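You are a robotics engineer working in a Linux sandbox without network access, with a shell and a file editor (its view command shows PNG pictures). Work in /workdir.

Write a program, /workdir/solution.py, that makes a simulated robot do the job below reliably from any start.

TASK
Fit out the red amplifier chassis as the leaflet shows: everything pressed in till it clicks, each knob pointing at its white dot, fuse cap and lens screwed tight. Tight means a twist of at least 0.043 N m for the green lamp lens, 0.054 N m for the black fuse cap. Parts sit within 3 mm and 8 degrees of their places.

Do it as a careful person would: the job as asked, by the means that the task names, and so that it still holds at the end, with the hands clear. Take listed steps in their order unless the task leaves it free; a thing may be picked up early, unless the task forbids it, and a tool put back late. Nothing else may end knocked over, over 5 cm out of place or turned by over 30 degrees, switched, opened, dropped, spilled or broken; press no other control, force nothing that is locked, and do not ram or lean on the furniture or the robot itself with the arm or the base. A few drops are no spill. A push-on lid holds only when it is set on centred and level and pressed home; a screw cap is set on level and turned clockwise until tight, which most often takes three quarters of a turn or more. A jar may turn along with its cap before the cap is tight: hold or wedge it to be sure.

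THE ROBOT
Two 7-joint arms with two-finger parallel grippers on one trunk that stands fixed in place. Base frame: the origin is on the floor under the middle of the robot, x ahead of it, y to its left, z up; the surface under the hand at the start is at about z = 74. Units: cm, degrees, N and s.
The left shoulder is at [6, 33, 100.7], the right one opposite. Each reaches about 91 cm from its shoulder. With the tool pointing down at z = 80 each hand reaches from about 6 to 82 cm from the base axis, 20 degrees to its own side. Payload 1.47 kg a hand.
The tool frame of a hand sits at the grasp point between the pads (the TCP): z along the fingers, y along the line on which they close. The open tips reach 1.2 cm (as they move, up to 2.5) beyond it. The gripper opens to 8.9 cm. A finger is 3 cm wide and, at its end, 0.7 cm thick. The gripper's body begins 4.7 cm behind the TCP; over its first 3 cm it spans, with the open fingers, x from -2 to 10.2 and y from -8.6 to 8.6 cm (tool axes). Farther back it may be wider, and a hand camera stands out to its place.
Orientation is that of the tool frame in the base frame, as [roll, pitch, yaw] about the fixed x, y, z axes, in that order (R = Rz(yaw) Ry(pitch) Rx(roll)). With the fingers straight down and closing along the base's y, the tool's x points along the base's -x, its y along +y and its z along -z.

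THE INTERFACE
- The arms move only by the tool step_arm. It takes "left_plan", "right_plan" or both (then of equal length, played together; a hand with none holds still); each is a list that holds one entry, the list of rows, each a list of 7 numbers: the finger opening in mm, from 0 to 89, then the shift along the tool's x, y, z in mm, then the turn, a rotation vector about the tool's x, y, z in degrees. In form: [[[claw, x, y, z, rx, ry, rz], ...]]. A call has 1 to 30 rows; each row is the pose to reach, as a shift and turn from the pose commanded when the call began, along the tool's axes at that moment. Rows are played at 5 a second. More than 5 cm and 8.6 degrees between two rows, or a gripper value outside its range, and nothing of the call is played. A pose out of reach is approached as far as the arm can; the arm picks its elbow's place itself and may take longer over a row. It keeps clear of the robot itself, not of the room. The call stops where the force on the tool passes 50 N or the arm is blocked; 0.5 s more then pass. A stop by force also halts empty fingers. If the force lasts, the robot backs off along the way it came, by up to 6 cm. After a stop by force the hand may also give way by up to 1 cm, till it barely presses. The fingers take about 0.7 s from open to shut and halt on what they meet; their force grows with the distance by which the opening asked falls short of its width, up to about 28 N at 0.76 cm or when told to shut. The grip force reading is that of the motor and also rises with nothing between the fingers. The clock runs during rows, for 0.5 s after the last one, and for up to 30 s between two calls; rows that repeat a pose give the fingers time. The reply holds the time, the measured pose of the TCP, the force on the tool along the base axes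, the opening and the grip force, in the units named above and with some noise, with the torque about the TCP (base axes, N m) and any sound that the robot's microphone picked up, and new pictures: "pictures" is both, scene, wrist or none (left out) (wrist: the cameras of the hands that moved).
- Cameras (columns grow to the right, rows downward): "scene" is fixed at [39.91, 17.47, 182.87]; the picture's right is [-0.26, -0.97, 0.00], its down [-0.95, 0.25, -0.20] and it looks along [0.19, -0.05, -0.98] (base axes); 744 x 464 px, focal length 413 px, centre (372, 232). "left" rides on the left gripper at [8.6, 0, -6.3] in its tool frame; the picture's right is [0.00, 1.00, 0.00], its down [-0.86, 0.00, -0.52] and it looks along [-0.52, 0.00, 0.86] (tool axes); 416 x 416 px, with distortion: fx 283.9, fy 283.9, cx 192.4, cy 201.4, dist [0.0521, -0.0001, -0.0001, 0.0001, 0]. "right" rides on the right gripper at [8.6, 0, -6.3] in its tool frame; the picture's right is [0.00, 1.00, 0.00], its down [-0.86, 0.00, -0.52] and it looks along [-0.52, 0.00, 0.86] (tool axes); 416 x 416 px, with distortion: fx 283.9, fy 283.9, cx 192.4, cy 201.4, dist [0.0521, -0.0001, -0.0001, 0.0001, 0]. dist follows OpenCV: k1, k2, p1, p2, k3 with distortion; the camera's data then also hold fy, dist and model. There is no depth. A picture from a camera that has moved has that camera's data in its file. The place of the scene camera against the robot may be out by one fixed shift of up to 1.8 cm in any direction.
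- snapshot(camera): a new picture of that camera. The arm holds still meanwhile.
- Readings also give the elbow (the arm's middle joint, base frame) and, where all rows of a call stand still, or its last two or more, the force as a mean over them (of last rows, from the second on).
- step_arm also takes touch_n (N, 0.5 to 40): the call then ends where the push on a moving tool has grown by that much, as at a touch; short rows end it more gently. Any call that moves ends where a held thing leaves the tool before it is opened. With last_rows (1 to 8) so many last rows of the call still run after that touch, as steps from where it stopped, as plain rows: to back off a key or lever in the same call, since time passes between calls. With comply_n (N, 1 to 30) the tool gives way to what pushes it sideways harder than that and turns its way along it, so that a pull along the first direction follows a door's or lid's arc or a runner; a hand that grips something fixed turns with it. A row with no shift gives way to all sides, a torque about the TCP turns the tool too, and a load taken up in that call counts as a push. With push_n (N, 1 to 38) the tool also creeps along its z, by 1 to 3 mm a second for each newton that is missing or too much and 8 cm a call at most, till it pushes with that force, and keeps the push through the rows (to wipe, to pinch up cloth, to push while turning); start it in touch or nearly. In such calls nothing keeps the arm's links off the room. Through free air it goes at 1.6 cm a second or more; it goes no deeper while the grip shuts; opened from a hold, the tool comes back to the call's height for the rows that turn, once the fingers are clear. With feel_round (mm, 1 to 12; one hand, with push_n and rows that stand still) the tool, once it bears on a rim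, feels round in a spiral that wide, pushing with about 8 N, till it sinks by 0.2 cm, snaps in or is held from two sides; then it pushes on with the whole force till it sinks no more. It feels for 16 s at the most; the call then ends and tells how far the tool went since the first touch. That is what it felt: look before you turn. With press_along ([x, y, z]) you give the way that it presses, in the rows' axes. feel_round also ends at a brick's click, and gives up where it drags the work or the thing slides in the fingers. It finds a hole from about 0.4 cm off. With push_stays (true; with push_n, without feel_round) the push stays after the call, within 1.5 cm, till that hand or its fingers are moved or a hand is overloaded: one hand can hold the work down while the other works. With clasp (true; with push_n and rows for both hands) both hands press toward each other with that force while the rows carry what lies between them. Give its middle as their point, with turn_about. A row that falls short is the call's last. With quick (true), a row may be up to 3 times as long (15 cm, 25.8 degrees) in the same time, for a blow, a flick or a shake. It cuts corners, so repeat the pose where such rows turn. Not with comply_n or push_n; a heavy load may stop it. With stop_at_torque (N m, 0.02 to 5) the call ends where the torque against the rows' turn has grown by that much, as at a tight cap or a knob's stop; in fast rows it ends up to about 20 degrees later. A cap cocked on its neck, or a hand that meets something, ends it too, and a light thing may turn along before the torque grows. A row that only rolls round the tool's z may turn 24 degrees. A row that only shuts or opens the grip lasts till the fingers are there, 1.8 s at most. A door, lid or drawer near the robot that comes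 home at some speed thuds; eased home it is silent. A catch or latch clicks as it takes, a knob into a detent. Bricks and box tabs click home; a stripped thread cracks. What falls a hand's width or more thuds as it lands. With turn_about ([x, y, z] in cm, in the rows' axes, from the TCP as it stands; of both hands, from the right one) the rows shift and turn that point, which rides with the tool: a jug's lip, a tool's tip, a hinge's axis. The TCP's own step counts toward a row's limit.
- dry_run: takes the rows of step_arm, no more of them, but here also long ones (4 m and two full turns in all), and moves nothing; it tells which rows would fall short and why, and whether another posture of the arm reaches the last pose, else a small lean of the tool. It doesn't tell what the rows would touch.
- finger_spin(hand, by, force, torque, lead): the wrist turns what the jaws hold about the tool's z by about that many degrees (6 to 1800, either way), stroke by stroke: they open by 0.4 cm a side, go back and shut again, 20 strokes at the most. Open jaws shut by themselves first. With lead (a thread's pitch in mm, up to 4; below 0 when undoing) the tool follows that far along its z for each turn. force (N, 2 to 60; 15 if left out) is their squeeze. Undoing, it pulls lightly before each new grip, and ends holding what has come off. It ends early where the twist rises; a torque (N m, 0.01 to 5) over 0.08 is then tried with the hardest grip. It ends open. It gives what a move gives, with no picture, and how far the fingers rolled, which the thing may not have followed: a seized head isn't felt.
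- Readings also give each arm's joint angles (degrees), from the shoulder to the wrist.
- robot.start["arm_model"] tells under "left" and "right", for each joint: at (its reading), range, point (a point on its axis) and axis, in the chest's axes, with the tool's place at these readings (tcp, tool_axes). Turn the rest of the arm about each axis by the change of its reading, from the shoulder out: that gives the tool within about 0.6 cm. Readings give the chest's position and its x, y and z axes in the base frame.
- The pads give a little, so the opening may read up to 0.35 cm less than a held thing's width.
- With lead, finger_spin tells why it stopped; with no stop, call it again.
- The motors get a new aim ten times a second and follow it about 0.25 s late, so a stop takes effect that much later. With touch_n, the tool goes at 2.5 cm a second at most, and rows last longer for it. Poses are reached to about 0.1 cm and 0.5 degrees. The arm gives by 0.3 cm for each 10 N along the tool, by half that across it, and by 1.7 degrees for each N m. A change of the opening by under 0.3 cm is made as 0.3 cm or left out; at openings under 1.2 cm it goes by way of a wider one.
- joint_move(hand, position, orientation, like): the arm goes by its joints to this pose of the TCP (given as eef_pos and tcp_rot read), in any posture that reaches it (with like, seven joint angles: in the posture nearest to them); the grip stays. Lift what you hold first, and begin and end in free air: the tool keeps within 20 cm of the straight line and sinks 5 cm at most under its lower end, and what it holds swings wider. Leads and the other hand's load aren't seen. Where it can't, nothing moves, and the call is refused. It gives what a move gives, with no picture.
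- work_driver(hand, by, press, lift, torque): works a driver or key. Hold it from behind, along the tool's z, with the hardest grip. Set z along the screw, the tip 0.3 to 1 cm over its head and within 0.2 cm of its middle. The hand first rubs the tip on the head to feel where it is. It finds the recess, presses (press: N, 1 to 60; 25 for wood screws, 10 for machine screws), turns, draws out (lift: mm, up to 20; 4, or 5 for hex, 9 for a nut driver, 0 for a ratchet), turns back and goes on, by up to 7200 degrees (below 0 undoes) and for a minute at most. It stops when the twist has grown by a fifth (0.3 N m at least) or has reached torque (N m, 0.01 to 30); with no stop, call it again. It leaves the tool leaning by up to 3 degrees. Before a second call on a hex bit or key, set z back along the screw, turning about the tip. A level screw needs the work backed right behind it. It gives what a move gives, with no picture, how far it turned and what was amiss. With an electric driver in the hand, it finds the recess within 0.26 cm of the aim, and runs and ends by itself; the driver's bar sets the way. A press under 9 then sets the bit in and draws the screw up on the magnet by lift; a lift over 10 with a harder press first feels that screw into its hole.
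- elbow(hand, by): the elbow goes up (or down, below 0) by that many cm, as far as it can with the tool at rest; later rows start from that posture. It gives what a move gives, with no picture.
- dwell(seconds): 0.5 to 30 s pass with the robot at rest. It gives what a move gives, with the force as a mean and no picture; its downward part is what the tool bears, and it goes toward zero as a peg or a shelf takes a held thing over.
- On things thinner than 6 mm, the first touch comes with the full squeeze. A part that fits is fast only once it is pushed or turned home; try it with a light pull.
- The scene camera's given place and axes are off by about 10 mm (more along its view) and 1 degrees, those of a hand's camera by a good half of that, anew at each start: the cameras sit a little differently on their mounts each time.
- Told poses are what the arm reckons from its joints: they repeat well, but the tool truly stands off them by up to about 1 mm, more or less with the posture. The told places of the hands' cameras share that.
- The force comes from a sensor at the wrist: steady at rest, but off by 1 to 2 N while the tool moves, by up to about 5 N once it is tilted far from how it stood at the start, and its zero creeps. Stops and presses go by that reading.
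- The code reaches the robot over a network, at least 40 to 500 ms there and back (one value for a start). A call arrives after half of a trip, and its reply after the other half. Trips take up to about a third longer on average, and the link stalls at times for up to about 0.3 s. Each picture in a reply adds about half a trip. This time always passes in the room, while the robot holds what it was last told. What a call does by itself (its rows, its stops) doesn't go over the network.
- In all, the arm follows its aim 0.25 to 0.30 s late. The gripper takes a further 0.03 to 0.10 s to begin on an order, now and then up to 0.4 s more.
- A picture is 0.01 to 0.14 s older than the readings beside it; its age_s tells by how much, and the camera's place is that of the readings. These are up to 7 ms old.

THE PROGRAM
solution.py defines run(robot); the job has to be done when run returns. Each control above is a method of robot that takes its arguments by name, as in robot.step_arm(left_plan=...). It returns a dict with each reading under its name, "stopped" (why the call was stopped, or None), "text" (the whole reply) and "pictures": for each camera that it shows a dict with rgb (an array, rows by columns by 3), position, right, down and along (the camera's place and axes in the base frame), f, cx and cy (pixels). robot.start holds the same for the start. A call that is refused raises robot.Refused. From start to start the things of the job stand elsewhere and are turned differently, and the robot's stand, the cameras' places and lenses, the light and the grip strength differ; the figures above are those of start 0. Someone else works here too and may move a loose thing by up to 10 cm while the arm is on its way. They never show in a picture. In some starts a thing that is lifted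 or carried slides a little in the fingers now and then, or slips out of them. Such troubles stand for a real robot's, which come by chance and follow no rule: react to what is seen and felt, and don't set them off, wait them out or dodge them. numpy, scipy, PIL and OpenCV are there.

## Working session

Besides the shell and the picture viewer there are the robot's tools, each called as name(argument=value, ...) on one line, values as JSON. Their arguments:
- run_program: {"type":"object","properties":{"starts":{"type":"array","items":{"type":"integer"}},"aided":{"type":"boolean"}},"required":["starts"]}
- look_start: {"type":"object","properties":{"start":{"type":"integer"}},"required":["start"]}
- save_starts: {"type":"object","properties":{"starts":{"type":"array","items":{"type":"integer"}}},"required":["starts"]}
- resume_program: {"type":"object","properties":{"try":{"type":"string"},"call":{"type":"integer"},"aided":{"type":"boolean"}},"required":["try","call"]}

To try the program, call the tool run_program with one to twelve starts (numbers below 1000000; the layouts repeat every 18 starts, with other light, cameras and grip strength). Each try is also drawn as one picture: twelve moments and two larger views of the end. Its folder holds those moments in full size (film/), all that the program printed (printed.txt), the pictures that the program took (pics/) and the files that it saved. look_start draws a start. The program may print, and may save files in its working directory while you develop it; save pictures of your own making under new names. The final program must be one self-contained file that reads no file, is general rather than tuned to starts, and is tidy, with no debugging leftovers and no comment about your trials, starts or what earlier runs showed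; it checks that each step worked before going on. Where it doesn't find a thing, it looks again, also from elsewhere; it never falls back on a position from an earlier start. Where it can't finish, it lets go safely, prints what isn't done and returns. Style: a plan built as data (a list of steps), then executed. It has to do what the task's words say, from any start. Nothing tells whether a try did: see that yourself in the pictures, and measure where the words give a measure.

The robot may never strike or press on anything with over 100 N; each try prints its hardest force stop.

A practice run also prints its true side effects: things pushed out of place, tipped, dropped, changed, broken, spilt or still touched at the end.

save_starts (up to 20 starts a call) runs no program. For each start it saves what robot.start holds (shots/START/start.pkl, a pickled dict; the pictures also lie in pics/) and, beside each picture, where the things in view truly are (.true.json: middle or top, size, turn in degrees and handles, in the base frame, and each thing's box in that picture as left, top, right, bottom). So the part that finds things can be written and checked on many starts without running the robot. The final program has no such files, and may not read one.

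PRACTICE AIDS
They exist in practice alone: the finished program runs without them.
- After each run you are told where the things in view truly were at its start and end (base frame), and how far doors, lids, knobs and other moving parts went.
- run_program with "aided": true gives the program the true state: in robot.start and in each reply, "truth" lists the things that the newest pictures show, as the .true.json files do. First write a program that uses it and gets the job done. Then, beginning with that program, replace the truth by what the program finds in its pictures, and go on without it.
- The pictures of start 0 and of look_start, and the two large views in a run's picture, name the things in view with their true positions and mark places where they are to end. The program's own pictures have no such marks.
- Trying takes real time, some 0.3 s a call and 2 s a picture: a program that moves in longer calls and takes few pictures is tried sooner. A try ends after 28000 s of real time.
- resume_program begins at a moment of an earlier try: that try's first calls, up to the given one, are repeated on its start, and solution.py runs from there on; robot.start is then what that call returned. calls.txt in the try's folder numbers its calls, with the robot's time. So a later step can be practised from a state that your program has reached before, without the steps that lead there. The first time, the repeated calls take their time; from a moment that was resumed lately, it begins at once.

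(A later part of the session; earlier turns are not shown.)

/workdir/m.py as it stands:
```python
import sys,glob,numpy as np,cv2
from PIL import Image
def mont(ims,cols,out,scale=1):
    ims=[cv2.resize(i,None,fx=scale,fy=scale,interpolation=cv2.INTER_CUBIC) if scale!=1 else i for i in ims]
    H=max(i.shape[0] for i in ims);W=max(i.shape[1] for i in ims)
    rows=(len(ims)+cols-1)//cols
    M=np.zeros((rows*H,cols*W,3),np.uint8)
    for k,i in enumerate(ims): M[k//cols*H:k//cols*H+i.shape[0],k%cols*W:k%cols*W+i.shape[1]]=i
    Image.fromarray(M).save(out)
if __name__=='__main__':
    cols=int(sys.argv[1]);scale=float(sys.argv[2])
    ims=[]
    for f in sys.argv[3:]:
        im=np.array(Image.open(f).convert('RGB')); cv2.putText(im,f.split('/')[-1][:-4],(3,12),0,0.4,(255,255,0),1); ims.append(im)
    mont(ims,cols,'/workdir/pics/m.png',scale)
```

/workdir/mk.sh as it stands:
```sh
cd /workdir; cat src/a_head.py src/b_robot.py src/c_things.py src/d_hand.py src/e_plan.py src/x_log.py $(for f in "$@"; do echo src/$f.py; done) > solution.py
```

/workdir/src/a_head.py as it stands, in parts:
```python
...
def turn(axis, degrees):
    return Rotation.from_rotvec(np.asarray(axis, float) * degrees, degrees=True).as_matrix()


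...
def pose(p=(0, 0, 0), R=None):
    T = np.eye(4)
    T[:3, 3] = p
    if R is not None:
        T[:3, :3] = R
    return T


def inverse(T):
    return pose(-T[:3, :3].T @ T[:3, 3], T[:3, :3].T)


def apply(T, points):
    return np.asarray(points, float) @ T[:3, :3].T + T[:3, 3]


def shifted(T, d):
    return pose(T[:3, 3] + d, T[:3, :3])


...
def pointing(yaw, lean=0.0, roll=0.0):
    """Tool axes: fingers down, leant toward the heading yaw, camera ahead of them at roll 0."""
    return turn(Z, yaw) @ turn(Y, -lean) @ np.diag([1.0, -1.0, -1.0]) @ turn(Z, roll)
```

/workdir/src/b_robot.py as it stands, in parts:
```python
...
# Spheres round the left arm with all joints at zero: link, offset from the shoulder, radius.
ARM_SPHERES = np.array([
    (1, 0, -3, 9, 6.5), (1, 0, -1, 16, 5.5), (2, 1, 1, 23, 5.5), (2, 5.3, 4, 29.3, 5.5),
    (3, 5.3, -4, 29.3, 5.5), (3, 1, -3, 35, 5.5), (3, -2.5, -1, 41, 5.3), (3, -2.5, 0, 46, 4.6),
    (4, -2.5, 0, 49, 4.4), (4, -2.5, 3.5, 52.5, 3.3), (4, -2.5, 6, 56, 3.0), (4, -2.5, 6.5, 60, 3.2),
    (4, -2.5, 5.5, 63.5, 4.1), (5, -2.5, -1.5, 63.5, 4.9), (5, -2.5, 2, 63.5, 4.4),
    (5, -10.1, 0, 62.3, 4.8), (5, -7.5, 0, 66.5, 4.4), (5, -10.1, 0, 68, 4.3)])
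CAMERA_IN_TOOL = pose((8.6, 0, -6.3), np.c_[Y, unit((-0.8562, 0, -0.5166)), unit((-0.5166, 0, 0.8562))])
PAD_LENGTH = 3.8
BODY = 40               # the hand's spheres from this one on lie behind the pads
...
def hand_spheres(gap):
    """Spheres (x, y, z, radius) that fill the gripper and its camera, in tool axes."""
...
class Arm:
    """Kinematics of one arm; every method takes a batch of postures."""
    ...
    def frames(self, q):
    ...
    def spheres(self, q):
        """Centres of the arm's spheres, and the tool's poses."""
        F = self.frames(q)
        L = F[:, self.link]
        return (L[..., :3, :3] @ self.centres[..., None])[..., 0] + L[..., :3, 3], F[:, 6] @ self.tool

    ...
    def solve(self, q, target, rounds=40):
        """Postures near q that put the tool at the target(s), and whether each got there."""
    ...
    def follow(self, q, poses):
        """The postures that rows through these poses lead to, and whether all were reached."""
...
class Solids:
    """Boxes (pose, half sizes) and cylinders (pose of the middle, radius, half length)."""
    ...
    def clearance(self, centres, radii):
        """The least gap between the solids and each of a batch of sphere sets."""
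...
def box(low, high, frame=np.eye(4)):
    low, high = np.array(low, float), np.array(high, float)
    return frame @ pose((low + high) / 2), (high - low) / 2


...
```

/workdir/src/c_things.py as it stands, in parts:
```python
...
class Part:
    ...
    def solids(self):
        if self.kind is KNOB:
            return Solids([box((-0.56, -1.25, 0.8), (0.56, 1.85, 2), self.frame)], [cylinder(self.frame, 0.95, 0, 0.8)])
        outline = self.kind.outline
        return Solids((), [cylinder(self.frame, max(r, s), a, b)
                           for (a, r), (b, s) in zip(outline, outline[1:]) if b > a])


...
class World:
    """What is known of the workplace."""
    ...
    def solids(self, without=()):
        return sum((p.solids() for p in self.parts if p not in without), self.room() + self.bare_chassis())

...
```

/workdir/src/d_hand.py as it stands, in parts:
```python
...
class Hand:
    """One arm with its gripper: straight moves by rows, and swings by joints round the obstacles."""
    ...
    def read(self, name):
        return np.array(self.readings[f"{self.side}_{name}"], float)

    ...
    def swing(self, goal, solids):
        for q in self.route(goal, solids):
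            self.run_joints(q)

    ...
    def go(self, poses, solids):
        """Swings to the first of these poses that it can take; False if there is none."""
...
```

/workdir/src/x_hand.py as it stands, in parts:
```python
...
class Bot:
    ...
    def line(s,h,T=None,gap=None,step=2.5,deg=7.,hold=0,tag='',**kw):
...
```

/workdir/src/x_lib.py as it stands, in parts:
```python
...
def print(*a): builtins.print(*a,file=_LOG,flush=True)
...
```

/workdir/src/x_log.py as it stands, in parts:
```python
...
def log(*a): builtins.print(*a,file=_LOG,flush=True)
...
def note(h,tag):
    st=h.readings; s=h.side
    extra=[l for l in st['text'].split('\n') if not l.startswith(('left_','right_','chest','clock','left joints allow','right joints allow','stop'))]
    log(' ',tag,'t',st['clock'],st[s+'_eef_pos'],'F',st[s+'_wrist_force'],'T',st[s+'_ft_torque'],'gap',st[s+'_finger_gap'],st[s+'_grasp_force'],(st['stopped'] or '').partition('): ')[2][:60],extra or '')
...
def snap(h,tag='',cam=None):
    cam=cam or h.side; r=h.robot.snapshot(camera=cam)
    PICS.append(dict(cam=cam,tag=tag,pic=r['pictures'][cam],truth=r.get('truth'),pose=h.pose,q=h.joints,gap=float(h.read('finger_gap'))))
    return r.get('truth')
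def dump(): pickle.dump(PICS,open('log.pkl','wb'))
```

```bash
cd /workdir; cat > common.py <<'E'
import os,sys,pickle,json,time,glob
for f in ('a_head','b_robot','c_things'): exec(compile(open(f'/workdir/src/{f}.py').read(),f'/workdir/src/{f}.py','exec'))
from m import mont
from PIL import Image
np.set_printoptions(precision=2,suppress=True,linewidth=170)
def campose(p): return pose(p['position'],np.c_[p['right'],p['down'],p['along']])
def projT(p,T,Xs):
    d=(np.asarray(Xs,float)-T[:3,3])@T[:3,:3];x=d[...,:2]/d[...,2:]
    if 'dist' in p: x=x*(1+p['dist'][0]*(x**2).sum(-1,keepdims=True))
    return x*p['f']+[p['cx'],p['cy']]
def save(im,n='m'): Image.fromarray(np.clip(im,0,255).astype(np.uint8)).save(f'/workdir/pics/{n}.png')
E
cat > t1.py <<'E'
from common import *
st=pickle.load(open('shots/14/start.pkl','rb')); a=Arm(st,'left')
L=pickle.load(open('runs/014_start14/log.pkl','rb'))
for i,l in enumerate(L):
    c=a.spheres(l['q'])[0][0]
    print(i,l['tag'],l['q'],l['pose'][:3,3],'ymax',(c[:,1]+ARM_SPHERES[:,4]).max().round(1),'zmin',(c[:,2]-ARM_SPHERES[:,4]).min().round(1),[x['name'][-4:] for x in l['truth'] if 'lens' in x['name'] or 'fuse cap' in x['name']])
E
python t1.py; ls runs/014_start14/film
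```

```text
0 survey [  6.4  19.9  39.2 117.1 -32.8  18.4  23.9] [ 49.62 -11.06  92.17] ymax 37.6 zmin 102.7 []
1 survey [ 23.2 -16.6   3.1 155.9   3.2   9.4  -2.5] [45.79 13.81 92.19] ymax 43.1 zmin 102.8 []
2 survey [ -6.5 -27.2   1.8 164.3   4.7  11.7  -3.8] [45.35 36.66 92.12] ymax 44.2 zmin 102.2 []
3 pre [ 20.2  17.8  -4.3 119.6  -7.4  73.7 167.8] [42.2  25.93 82.17] ymax 37.9 zmin 95.0 []
4 held [ 20.8  16.3  -4.6 118.9  -7.6  76.1 167.9] [42.18 25.84 83.71] ymax 38.0 zmin 96.5 []
5 over [-13.4  35.3  15.5 127.    8.2 -40.2 166.6] [69.97 34.46 85.33] ymax 46.0 zmin 86.9 []
6 done [-12.5  41.5  16.5 124.9   5.9 -50.6 162.4] [70.68 32.51 84.93] ymax 46.0 zmin 83.5 []
7 pre [ -2.6  18.1  -6.6 154.1  -2.  -37.3   3. ] [54.73 40.55 82.05] ymax 46.9 zmin 89.2 []
8 held [  0.7  12.7  -9.8 154.9  -2.4 -32.4   3.7] [54.79 40.32 84.4 ] ymax 46.8 zmin 91.5 []
9 over [ -2.2  21.8   3.4 123.   14.5 -10.1 166.5] [70.44 34.7  90.21] ymax 42.8 zmin 97.5 []
10 done [  2.9  19.    0.6 121.   34.   -6.2 149.6] [70.46 34.8  92.79] ymax 41.7 zmin 99.4 []
11 pre [ -6.3  -0.9  -1.4 151.8 120.5  23.3  36.2] [47.84 36.23 82.13] ymax 47.7 zmin 92.1 []
12 held [ -5.7  -5.7  -1.2 153.1 113.5  20.8  44.1] [47.65 36.51 84.37] ymax 47.8 zmin 94.4 []
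13 over [  2.9  22.2   4.2 122.5  16.9 -10.6 -15.5] [70.57 28.52 90.27] ymax 41.3 zmin 97.3 []
14 done [  4.8  19.    1.5 121.8  16.   -6.  -14.3] [70.63 28.71 92.79] ymax 41.1 zmin 100.0 []
15 pre [44.  36.1 -3.3 86.9  2.5 57.1 -1.5] [52.51 -8.01 84.47] ymax 33.7 zmin 100.4 []
16 held [43.8 35.9 -2.9 87.4  1.7 56.7 -0.9] [52.5  -8.   84.46] ymax 33.7 zmin 100.3 []
17 over [29.6 51.8 -0.1 56.2  0.1 72.  -0.1] [65.89 -0.94 86.76] ymax 33.4 zmin 99.8 []
18 done [29.4 51.1  0.4 53.6 -0.5 75.3  0.2] [65.85 -0.91 89.13] ymax 33.5 zmin 99.8 []
19 pre [ 22.5  -1.3  -4.2 143.    0.2  38.3  49.3] [43.53 20.52 83.37] ymax 40.9 zmin 99.3 []
20 held [ 22.   -1.3  -3.8 142.9   0.1  38.4  49.4] [43.5  20.58 83.41] ymax 40.9 zmin 99.3 []
21 over [ 5.7 30.6 -9.2 95.1  5.7 54.8 -4.8] [65.25 35.03 85.15] ymax 43.9 zmin 101.1 []
22 done [ 5.7 28.8 -9.3 93.7  5.  57.8 -4.2] [65.33 35.09 87.57] ymax 43.9 zmin 102.1 []
23 pre [ 24.4   2.2   1.2 138.8   0.3  38.9  17.4] [43.49 14.96 83.35] ymax 39.4 zmin 99.3 []
24 held [ 24.    2.2   1.5 138.8  -0.4  39.   17.8] [43.51 15.18 83.37] ymax 39.4 zmin 99.3 []
25 over [ 9.2 30.9 -7.  94.6  4.8 54.7  1.4] [65.41 29.35 85.05] ymax 40.0 zmin 101.0 []
26 done [ 9.  29.3 -7.1 92.9  4.3 58.2  1.8] [65.42 29.54 87.47] ymax 40.2 zmin 102.0 []
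00_0s.png
01_18s.png
02_37s.png
03_69s.png
04_86s.png
05_106s.png
06_135s.png
07_162s.png
08_198s.png
09_241s.png
10_290s.png
11_340s.png
```

```bash
cd /workdir; python -c "
from PIL import Image
print(Image.open('runs/014_start14/film/03_69s.png').size)"; python m.py 3 0.8 runs/014_start14/film/03_69s.png runs/014_start14/film/04_86s.png runs/014_start14/film/06_135s.png
```

```text
(640, 400)
```

View /workdir/pics/m.png

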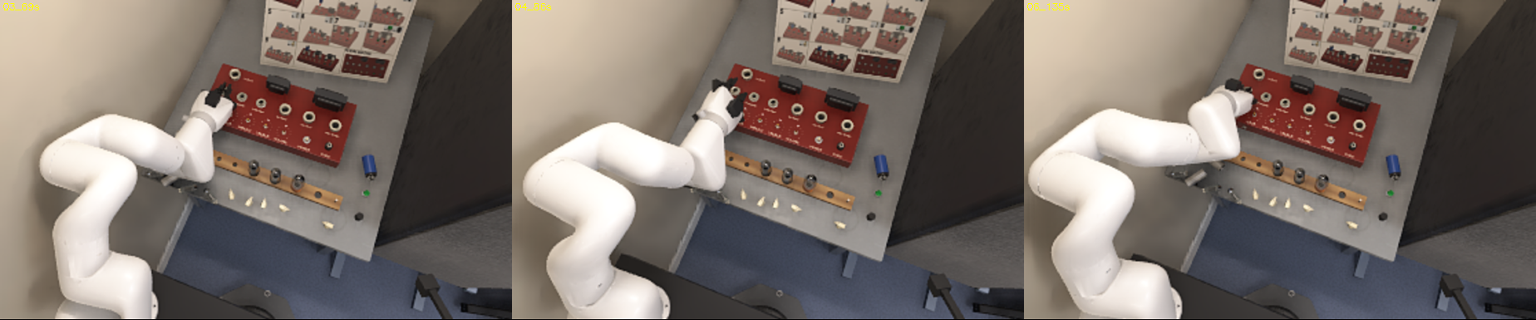

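```bash
cd /workdir; cat > t1.py <<'E'
from common import *
st=pickle.load(open('shots/14/start.pkl','rb')); a=Arm(st,'left')
L=pickle.load(open('runs/014_start14/log.pkl','rb'))
def rep(q):
    c,T=a.spheres(q); c=c[0]; k=(c[:,1]+ARM_SPHERES[:,4]).argmax(); j=(c[:,2]-ARM_SPHERES[:,4]).argmin(); print(q.round(),'ymax',k,c[k],ARM_SPHERES[k,4],'low',j,c[j],'cam',apply(T[0],(9.3,0,-7.4)))
for i in (5,6,7,11): rep(L[i]['q'])
T=L[9]['pose']; w,f=a.follow(L[9]['q'],[shifted(T,-Z*k) for k in range(8)]); rep(w[0,-1])
# overlay on film
p=st['pictures']['scene']; print({k:v for k,v in p.items() if k!='rgb'})
im=np.array(Image.open('runs/014_start14/film/03_69s.png').convert('RGB')); im=cv2.resize(im,(744*2,464*2),interpolation=cv2.INTER_CUBIC)
q=a.solve(L[6]['q'],shifted(L[6]['pose'],np.array([70.88, 33.36, 82.89])-L[6]['pose'][:3,3]))[0]
c=a.spheres(q)[0][0]; C=campose(p)
for x,r in zip(c,ARM_SPHERES[:,4]):
    u=projT(p,C,x)*2; d=(x-C[:3,3])@C[:3,2]; cv2.circle(im,tuple(u.astype(int)),int(2*r*p['f']/d),(255,0,0),1)
for z in (74,95,115):
    u=projT(p,C,[(x,49.1,z) for x in (20,80)])*2; cv2.line(im,tuple(u[0].astype(int)),tuple(u[1].astype(int)),(0,255,0),1)
save(im[100:900,0:1000])
E
python t1.py
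```

```text
[-13.  35.  16. 127.   8. -40. 167.] ymax 3 [ 26.81  40.47 121.03] 5.5 low 12 [44.36 37.45 91.04] cam [58.82 34.19 81.35]
[-12.  42.  16. 125.   6. -51. 162.] ymax 3 [ 29.    40.5  118.51] 5.5 low 12 [44.64 36.07 87.6 ] cam [60.03 33.13 79.65]
[ -3.  18.  -7. 154.  -2. -37.   3.] ymax 12 [31.41 42.77 94.36] 4.1 low 13 [32.22 35.83 94.06] cam [56.   40.71 93.87]
[ -6.  -1.  -1. 152. 120.  23.  36.] ymax 15 [ 30.71  42.85 100.44] 4.8 low 17 [34.49 41.4  96.43] cam [36.87 40.48 80.79]
[ -6.  32.   8. 122.  12. -20. 167.] ymax 3 [ 25.95  38.47 122.48] 5.5 low 12 [46.77 37.74 94.59] cam [58.63 34.41 81.87]
{'position': array([ 24.6 ,   4.04, 176.77]), 'right': array([ 0.34, -0.94,  0.  ]), 'down': array([-0.89, -0.32, -0.34]), 'along': array([ 0.32,  0.11, -0.94]), 'f': 516.1, 'cx': 372.0, 'cy': 232.0, 'age_s': 0.09}
```

View /workdir/pics/m.png

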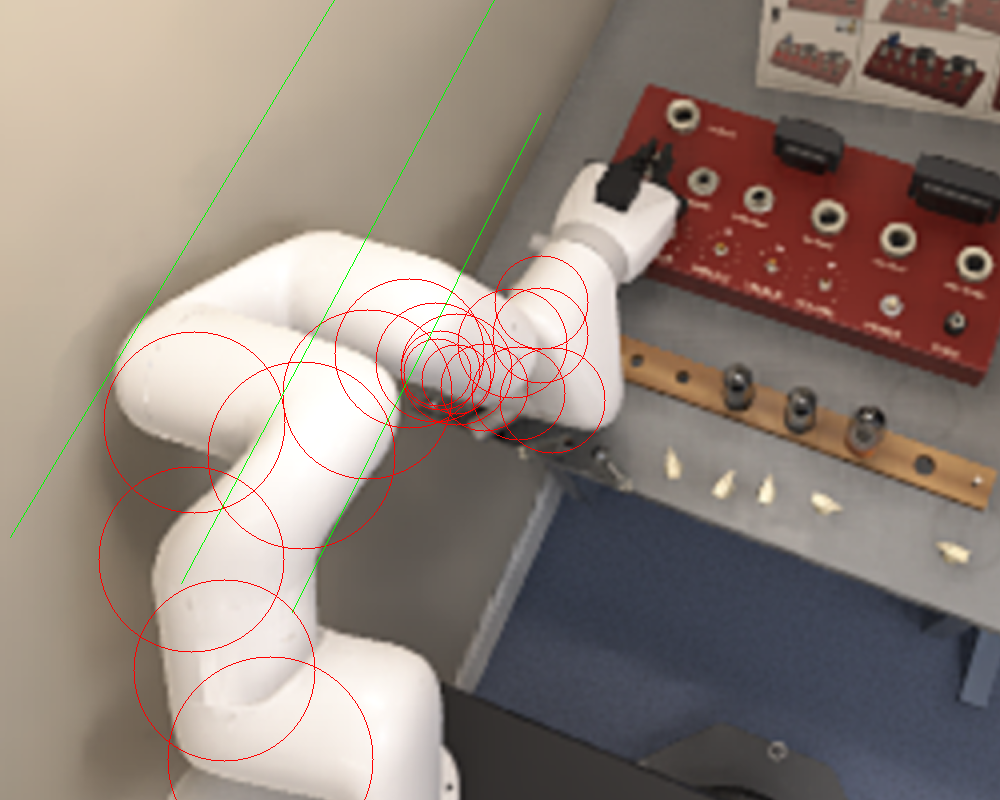

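```bash
cd /workdir; grep -nE "^(2[0-9]|3[0-2]) " runs/014_start14/calls.txt | cut -d: -f2 | tr '\n' ';'; cat > src/e7.py <<'E'
def run(robot):
  try:
    rd=dict(robot.start); h=Hand(robot,'left',rd); o=Hand(robot,'right',rd); h.other,o.other=o,h
    log(rd['text']); snap(h,'s','scene')
    W=World(pose((52.5,-8,74)),pose((71.9,16.7,74),turn(Z,-89)))
    for p,d in (((58,34,82),35),((30,40,115),50)):
        c=[]
        for lean in (75,65,55):
            for r in (0,30,-30,180):
                C=pose((0,0,0),pointing(80,lean,r+90)); C[:3,3]=p-d*C[:3,2]; c.append(C@inverse(CAMERA_IN_TOOL))
        log(o.go(c,W.solids())); snap(o,'r')
  finally: dump()
E
sh mk.sh e7
```

```text
20 36.7 s step_arm;21 37.1 s snapshot;22 39.5 s joint_move;23 42.2 s joint_move;24 43.7 s step_arm;25 44.2 s snapshot;26 46.9 s step_arm;27 56.2 s step_arm;28 69.1 s step_arm;29 71.1 s step_arm;30 73.5 s step_arm;31 74.9 s step_arm;32 75.3 s snapshot;
```

resume_program(try="014_start14", call=26, aided=true)

```text
start 14: the program ran to its end; ended at 61 s after 9 calls; force stops 0; side effects: none; picture: runs/015_start14/film.png
truly, at the start (base frame, cm): red amplifier chassis middle [71.9, 16.7, 79.5], turned -89.0 degrees; white cartridge fuse middle [52.5, -8.0, 75.6], turned -90.0 degrees; small preamp valve middle [41.7, 26.2, 75.0], turned 58.0 degrees; silver shielding can middle [55.8, 40.6, 75.3], turned -81.0 degrees; small preamp valve middle [40.8, 33.2, 75.0], turned -149.0 degrees; silver shielding can middle [48.7, 36.0, 75.3], turned -111.0 degrees; small preamp valve middle [41.4, 44.6, 75.0], turned 116.0 degrees; silver shielding can middle [42.1, 38.9, 75.3], turned 146.0 degrees; black-based output valve middle [52.5, 17.0, 78.8], turned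 -90.0 degrees; black-based output valve middle [52.5, 10.4, 78.8], turned -90.0 degrees; tan-based rectifier valve middle [52.5, 3.8, 79.7], turned -90.0 degrees; blue filter capacitor middle [65.6, -14.6, 75.7], turned -155.0 degrees; cream pointer knob middle [43.8, 20.7, 75.0], turned -59.0 degrees; cream pointer knob middle [43.8, 15.0, 75.0], turned -98.0 degrees; cream pointer knob middle [44.7, 10.9, 75.0], turned -83.0 degrees; cream pointer knob middle [45.4, 4.9, 75.0], turned 175.0 degrees
truly, at the end (base frame, cm): red amplifier chassis middle [71.9, 16.7, 79.5], turned -89.0 degrees; small preamp valve middle [41.2, 26.2, 75.0], turned -32.0 degrees; silver shielding can middle [55.8, 40.6, 75.3], turned -81.0 degrees; small preamp valve middle [40.8, 33.2, 75.0], turned -149.0 degrees; silver shielding can middle [48.7, 36.0, 75.3], turned -111.0 degrees; small preamp valve middle [41.4, 44.6, 75.0], turned 116.0 degrees; silver shielding can middle [42.1, 38.9, 75.3], turned 146.0 degrees; black-based output valve middle [52.5, 17.0, 78.8], turned -90.0 degrees; black-based output valve middle [52.5, 10.4, 78.8], turned -90.0 degrees; tan-based rectifier valve middle [52.5, 3.8, 79.7], turned -90.0 degrees; blue filter capacitor middle [65.6, -14.6, 75.7], turned -155.0 degrees; cream pointer knob middle [43.8, 20.7, 75.0], turned -59.0 degrees; cream pointer knob middle [43.8, 15.0, 75.0], turned -98.0 degrees; cream pointer knob middle [44.7, 10.9, 75.0], turned -83.0 degrees; cream pointer knob middle [45.4, 4.9, 75.0], turned 175.0 degrees; cream pointer knob middle [45.4, -7.9, 75.0], turned -7.0 degrees
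```

```bash
cd /workdir; d=$(ls -d runs/* | tail -1); grep -v -E "^(right|chest)" $d/log.txt | cut -c1-400; cat > t1.py <<E
from common import *
st=pickle.load(open('shots/14/start.pkl','rb')); a=Arm(st,'left')
L=pickle.load(open('$d/log.pkl','rb')); q=L[0]['q']; c,T=a.spheres(q); hs=hand_spheres(1.0)
c=np.r_[c[0],apply(T[0],hs[BODY:,:3])]; R=np.r_[ARM_SPHERES[:,4],hs[BODY:,3]]; ims=[]
for l in L:
    p=l['pic']; im=cv2.resize(np.array(p['rgb']),None,fx=1.5,fy=1.5,interpolation=cv2.INTER_CUBIC); C=campose(p)
    for x,r in zip(c,R):
        u=projT(p,C,x)*1.5; d=(x-C[:3,3])@C[:3,2]
        if d>5: cv2.circle(im,tuple(u.astype(int)),int(1.5*r*p['f']/d),(255,0,0),1)
    ims.append(im[:624,:624] if l['cam']!='scene' else im[60:684,100:724])
mont(ims,3,'pics/m.png')
E
python t1.py
```

```text
clock: 46.9
left_eef_pos: [70.12, 33.64, 85.63]
left_tcp_rot: [-179.8, 58.5, -179.0]
left_wrist_force: [0.8, 2.8, 0.5]
left_ft_torque: [-0.23, 0.12, -0.35]
left_finger_gap: 0.92
left_grasp_force: 0.0
left_joint angles: [-10.4, 34.8, 12.7, 126.9, 7.0, -40.0, 169.0]
left_elbow: [26.79, 35.6, 121.8]
left joints allow a turn about the tool's z of: [360.0, -120.0]
the left forearm leant on something, up to 58 N
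hardest press of base, trunk or arm so far: 58 N
stops so far: 2
stopped in row 3 (left hand): the arm was blocked (forearm on something outside); the commanded pose is now the measured one
True
True
```

View /workdir/pics/m.png

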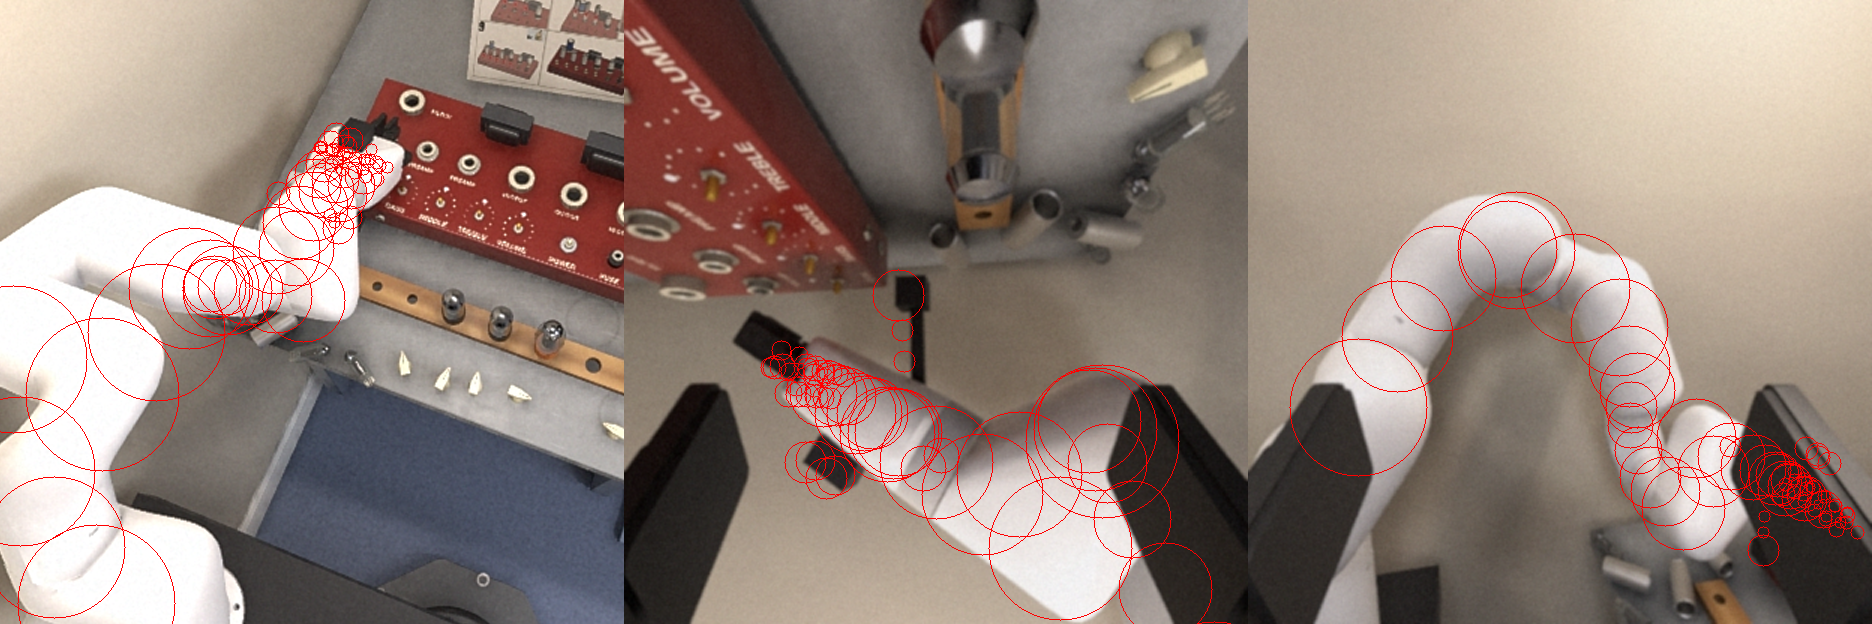

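```bash
cd /workdir; python - <<'E'
import pickle
for i in (8,13,16,3,15):
    p=pickle.load(open(f'shots/{i}/start.pkl','rb'))['pictures']['scene']; print(i,p['position'],p['along'],p['f'])
E
cat > src/e8.py <<'E'
def run(robot):
  try:
    rd=dict(robot.start); h=Hand(robot,'left',rd); o=Hand(robot,'right',rd); h.other,o.other=o,h
    t=robot.start['truth']; c=[x for x in t if 'chassis' in x['name']][0]
    W=World(pose((52.5,2-6,74)),pose(c['centre'][:2]+[74],turn(Z,c['yaw']))); S=W.solids()+Solids([box((38,-30,60),(120,80,92))])
    rng=np.random.default_rng(1)
    c=[]
    for p in ((28,-38,122),(30,-34,120),(26,-30,118)):
      for r in (0,30,-30,180):
        C=pose(p,pointing(82,86,r+90)); c.append(C@inverse(CAMERA_IN_TOOL))
    log(o.go(c,S))
    n=0
    while n<44:
        q=rng.uniform((-10,-50,-100,30,-160,-70,-160),(60,50,100,150,160,120,160))
        cs,T=h.arm.spheres(q)
        if h.clearance(q[None],S)[0]<3 or (cs[0,:,1]).max()>38 or cs[0,:,1].min()<-2 or T[0,1,3]<-5 or T[0,0,3]<15 or T[0,2,3]>140 or np.abs(q-h.joints).max()>150: continue
        try: h.swing(q,S)
        except Trouble as e: log(e); note(h,''); continue
        n+=1; snap(h,'s','scene'); snap(h,'r','right')
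  finally: dump()
E
sh mk.sh e8; python mock.py 13
```

```text
8 [ 47.88   7.71 179.96] [ 0.2135  0.1206 -0.9695] 580.5
13 [ 26.32  20.03 174.11] [ 0.3298  0.0541 -0.9425] 505.5
16 [ 43.39  23.25 177.45] [ 0.2233  0.012  -0.9747] 468.9
3 [ 53.14  27.8  183.7 ] [ 0.1143  0.0165 -0.9933] 441.3
15 [ 38.93  15.53 175.61] [ 0.2218  0.0631 -0.9731] 483.2
mock ok 180
```

run_program(starts=[13], aided=true)

```text
start 13: the program ran to its end; ended at 255 s after 195 calls; force stops 0; side effects: none; picture: runs/016_start13/film.png
truly, at the start (base frame, cm): red amplifier chassis middle [74.0, 23.7, 79.5], turned -92.0 degrees; white cartridge fuse middle [52.5, 2.0, 75.6], turned -90.0 degrees; small preamp valve middle [47.3, 39.0, 75.0], turned 124.0 degrees; silver shielding can middle [46.6, 43.4, 75.3], turned -165.0 degrees; small preamp valve middle [48.6, 26.3, 75.0], turned 92.0 degrees; silver shielding can middle [66.9, 52.2, 75.3], turned -8.0 degrees; small preamp valve middle [41.2, 34.0, 75.0], turned 107.0 degrees; silver shielding can middle [42.1, 56.7, 75.3], turned 44.0 degrees; black-based output valve middle [51.3, 53.1, 75.5], turned 120.0 degrees; black-based output valve middle [52.5, 20.4, 78.8], turned -90.0 degrees; tan-based rectifier valve middle [54.4, -6.0, 75.8], turned -123.0 degrees; blue filter capacitor middle [44.5, -8.8, 75.7], turned -93.0 degrees; cream pointer knob middle [58.6, 37.5, 75.0], turned -21.0 degrees; cream pointer knob middle [44.6, 26.6, 75.0], turned 180.0 degrees; cream pointer knob middle [46.6, 16.7, 75.0], turned -84.0 degrees; cream pointer knob middle [42.2, 20.2, 75.0], turned 93.0 degrees
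truly, at the end (base frame, cm): red amplifier chassis middle [74.0, 23.7, 79.5], turned -92.0 degrees; small preamp valve middle [47.3, 39.0, 75.0], turned 124.0 degrees; silver shielding can middle [46.6, 43.4, 75.3], turned -165.0 degrees; small preamp valve middle [48.6, 26.3, 75.0], turned 92.0 degrees; silver shielding can middle [66.9, 52.2, 75.3], turned -8.0 degrees; small preamp valve middle [41.2, 34.0, 75.0], turned 107.0 degrees; silver shielding can middle [42.1, 56.7, 75.3], turned 44.0 degrees; black-based output valve middle [51.3, 53.1, 75.5], turned 120.0 degrees; black-based output valve middle [52.5, 20.4, 78.8], turned -90.0 degrees; tan-based rectifier valve middle [54.4, -6.0, 75.8], turned -123.0 degrees; blue filter capacitor middle [44.5, -8.8, 75.7], turned -93.0 degrees; cream pointer knob middle [58.6, 37.5, 75.0], turned -21.0 degrees; cream pointer knob middle [44.6, 26.6, 75.0], turned 180.0 degrees; cream pointer knob middle [46.6, 16.7, 75.0], turned -84.0 degrees; cream pointer knob middle [42.2, 20.2, 75.0], turned 93.0 degrees; cream pointer knob middle [44.2, 11.2, 75.0], turned -123.0 degrees
```

```bash
cd /workdir; d=$(ls -d runs/* | tail -1); cat $d/log.txt | cut -c1-200; cat > t1.py <<E
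from common import *
L=pickle.load(open('$d/log.pkl','rb')); ims=[]; out={}
for cam in ('scene','right'):
    A=np.array([cv2.GaussianBlur(np.array(l['pic']['rgb']),(0,0),0.8) for l in L if l['cam']==cam]).astype(np.float32)
    out[cam]=A
    ims+=[cv2.resize(a.astype(np.uint8),None,fx=.6,fy=.6) for a in (np.median(A,0),A[3],A[20])]
mont(ims,3,'pics/m.png')
E
python t1.py
```

```text
True
```

View /workdir/pics/m.png

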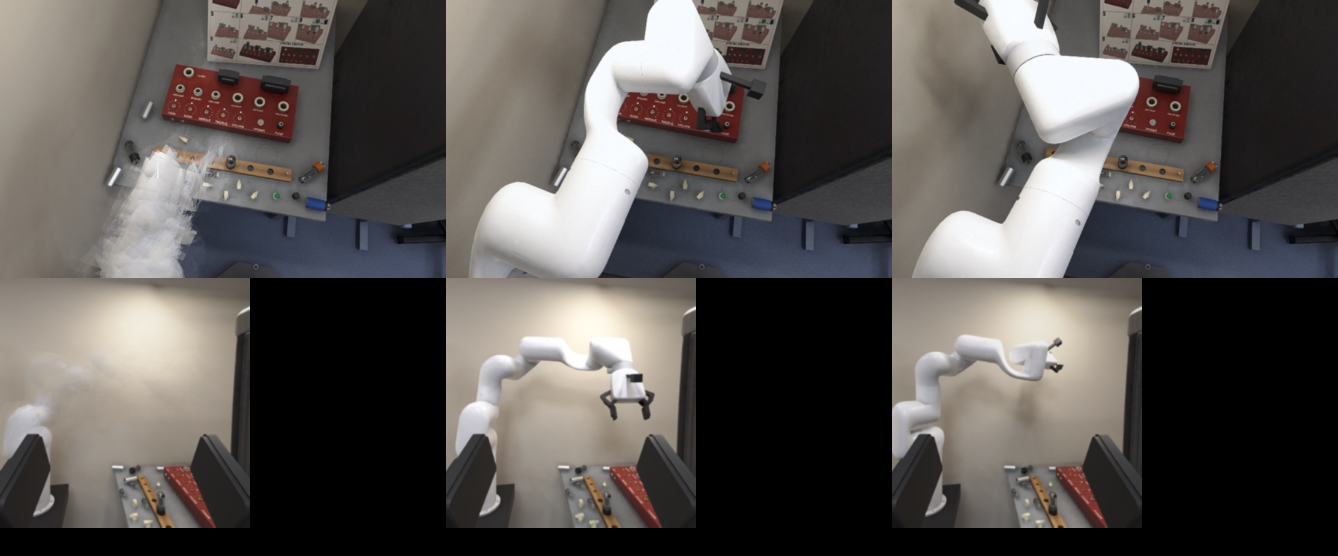

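```bash
cd /workdir; cat > carve.py <<'E'
from common import *
from scipy.optimize import minimize
L=pickle.load(open('runs/016_start13/log.pkl','rb')); a=Arm(pickle.load(open('shots/13/start.pkl','rb')),'left')
V=[]
for cam in ('scene','right'):
    ls=[l for l in L if l['cam']==cam]
    A=np.array([cv2.GaussianBlur(np.array(l['pic']['rgb']),(0,0),0.8) for l in ls]).astype(np.float32)
    for l,im in zip(ls,A):
        g=im.mean(2); ch=im[...,2]/np.maximum(im[...,0],1)
        if cam=='scene': m=((g>150)&(ch>0.95))|((g>95)&(ch>0.95)&(np.abs(im-np.median(A,0)).max(2)>14))|((g<75)&(np.median(A,0).mean(2)-g>25)&(ch>0.93))
        else: m=(ch>0.925)|(g<95)|(g>244)
        m=cv2.morphologyEx(m.astype(np.uint8),cv2.MORPH_CLOSE,np.ones((5,5)))
        sd=cv2.distanceTransform(m,cv2.DIST_L2,3)-cv2.distanceTransform(1-m,cv2.DIST_L2,3)
        V.append(dict(cam=cam,p={k:v for k,v in l['pic'].items() if k!='rgb'},sd=sd,F=a.frames(l['q'])[0],im=im.astype(np.uint8)))
mont([cv2.resize(np.where((v['sd']>0)[...,None],v['im'],v['im']//3),None,fx=.5,fy=.5) for v in V[3:6]+V[47:50]],3,'pics/m.png')
def inside(P,j,D,views):
    out=[]
    for v in views:
        C=campose(v['p'])@D[v['cam']]; W=apply(v['F'][j],P); u=projT(v['p'],C,W); d=(W-C[:3,3])@C[:3,2]; H,Wd=v['sd'].shape
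        ok=(u[:,0]>2)&(u[:,0]<Wd-3)&(u[:,1]>2)&(u[:,1]<H-3)&(d>5)
        s=ndimage.map_coordinates(v['sd'],u[:,::-1].T,order=1,mode='nearest')*d/v['p']['f']
        out.append(np.where(ok,s,9))
    return np.array(out)
D={c:np.eye(4) for c in('scene','right')}
ax=[(3,a.shoulder+np.array([(-2.5,0,46),(-2.5,0,49)])),(5,a.shoulder+np.array([(-10.1,0,z) for z in(68,72,76,80)]))]
for cam in D:
    vs=[v for v in V if v['cam']==cam]
    def f(x):
        D[cam]=pose(x[:3],turn(x[3:],1)); return -sum(np.minimum(inside(P,j,D,vs),5).sum() for j,P in ax)+3*(x**2).sum()
    r=minimize(f,np.zeros(6),method='Powell',options=dict(xtol=.02)); f(r.x); print(cam,r.x)
R={0:((-10,10),(-12,12),(-10,10)),1:((-10,10),(-14,14),(-8,26)),2:((-10,15),(-14,14),(14,38)),3:((-12,14),(-15,15),(20,52)),4:((-10,8),(-14,14),(42,72)),5:((-18,6),(-10,10),(55,76))}
G={}
for j,r in R.items():
    P=np.stack(np.meshgrid(*[np.arange(lo,hi+.1,1.) for lo,hi in r],indexing='ij'),-1); s=np.sort(inside(P.reshape(-1,3)+a.shoulder,j,D,V),0)[2]
    G[j]=(P,s.reshape(P.shape[:3]))
pickle.dump(G,open('carve.pkl','wb'))
ims=[]
for axis,(u,w) in ((1,(0,2)),(0,(1,2))):
    im=np.zeros((90*8,50*8,3),np.uint8)
    cols=[(120,120,120),(255,0,0),(0,255,0),(0,100,255),(255,255,0),(255,0,255)]
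    for j,(P,s) in G.items():
        m=np.zeros(im.shape[:2],np.uint8)
        for p in P[s>0]: cv2.circle(m,(int(200+8*p[u]),int(630-8*p[w])),4,1,-1)
        cv2.drawContours(im,cv2.findContours(m,cv2.RETR_EXTERNAL,cv2.CHAIN_APPROX_NONE)[0],-1,cols[j],2)
    for s in ARM_SPHERES: cv2.circle(im,(int(200+8*s[1+u]),int(630-8*s[1+w])),int(8*s[4]),cols[int(s[0])],1)
    ims.append(im)
ims.append(np.array(Image.open('pics/m.png'))[:,:760]); 
save(np.hstack([ims[0],ims[1],np.pad(ims[2],((0,720-ims[2].shape[0]),(0,0),(0,0)))]))
E
time python carve.py
```

```text
scene [ 0.89  0.04 -0.37 -0.2  -0.09 -0.88]
right [ 0.47  0.66  0.26 -0.48 -0.45  0.33]
real	0m42.640s
user	0m41.799s
sys	0m1.084s
```

View /workdir/pics/m.png

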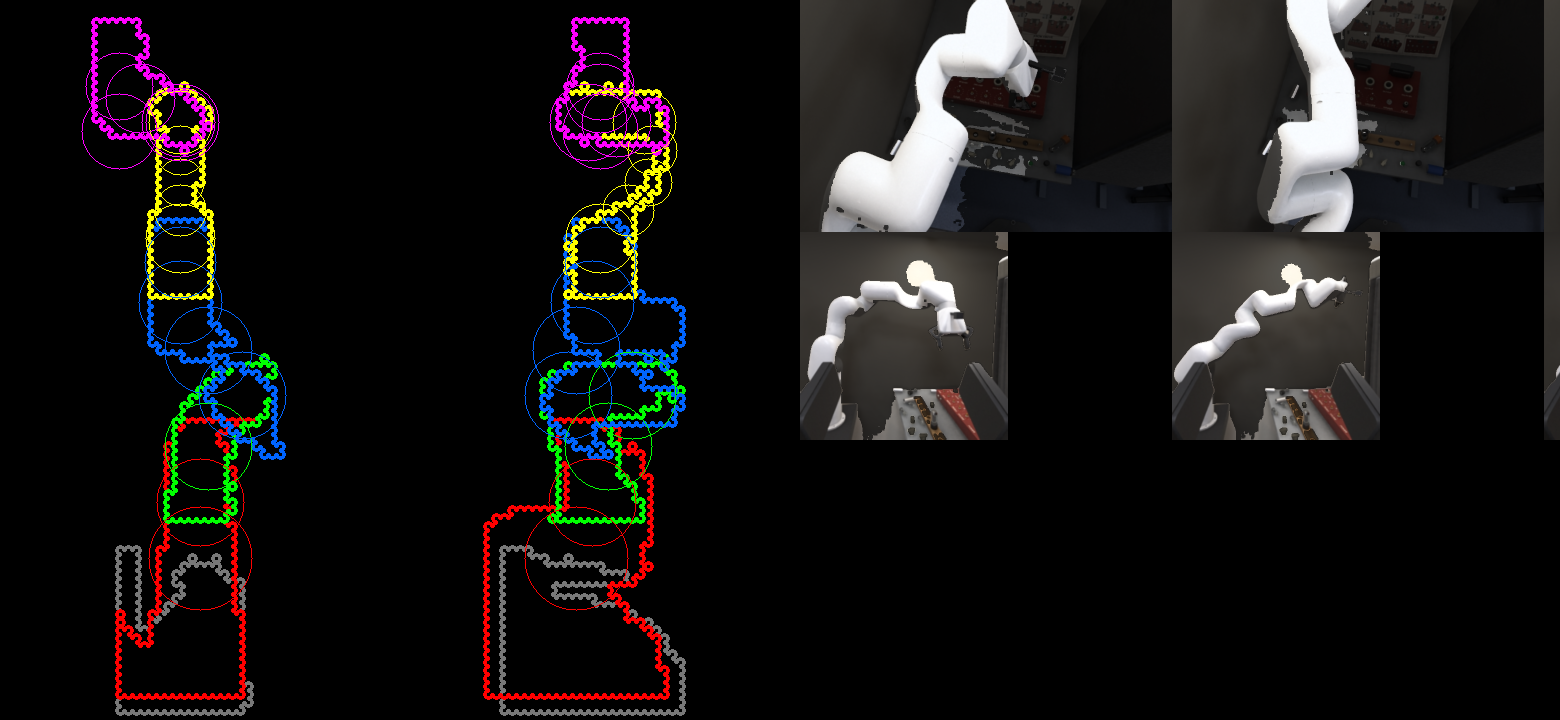

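```bash
cd /workdir; python - <<'E'
s=open('src/b_robot.py').read()
old=s[s.index("ARM_SPHERES = "):s.index("CAMERA_IN_TOOL =")]
new='''ARM_SPHERES = np.array([
    (1, 0, -7.5, 1, 6.3), (1, 0, -7.5, 10, 6.2), (1, 0, -1, 11, 5.8), (1, 0, 0, 17, 5.2),
    (2, 0.5, 0, 23, 5.3), (2, 5.3, -2.5, 29.3, 5.8), (3, 5.3, 6, 29.3, 5.8), (3, 1.4, 6, 33.7, 5.4),
    (3, -2.5, 6, 38, 5.7), (3, -2.5, 0, 38.5, 5.4), (3, -2.5, 0, 44, 4.8),
    (4, -2.5, 0.5, 49, 4.7), (4, -2.5, 4, 53, 3.4), (4, -2.5, 6.5, 56.5, 3.1), (4, -2.5, 6.8, 60, 3.5),
    (4, -2.5, 5.5, 63.5, 4.5), (5, -2.5, -1.5, 63.5, 5.0), (5, -6.5, 0, 64.8, 4.9),
    (5, -9.8, 0, 64.3, 5.0), (5, -10.1, 0, 68.5, 4.4)])
'''
open('src/b_robot.py','w').write(s.replace(old,new))
E
cat > t1.py <<'E'
from common import *
L=pickle.load(open('runs/016_start13/log.pkl','rb')); a=Arm(pickle.load(open('shots/13/start.pkl','rb')),'left')
D=dict(scene=pose([0.89,0.04,-0.37],turn([-0.2,-0.09,-0.88],1)),right=pose([0.47,0.66,0.26],turn([-0.48,-0.45,0.33],1))); ims=[]
for i in (6,8,24,40,52,70):
    l=L[i]; p=l['pic']; c,T=a.spheres(l['q']); hs=hand_spheres(8.9)[BODY:]
    c=np.r_[c[0],apply(T[0],hs[:,:3])]; R=np.r_[ARM_SPHERES[:,4],hs[:,3]]
    im=np.array(p['rgb']); C=campose(p)@D[l['cam']]
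    for x,r in zip(c,R):
        u=projT(p,C,x); d=(x-C[:3,3])@C[:3,2]
        if d>5: cv2.circle(im,tuple(u.astype(int)),int(r*p['f']/d),(255,0,0),1)
    ims.append(im[:,40:560])
mont(ims,3,'pics/m.png',0.9)
E
python t1.py
```

```text
(no output)
```

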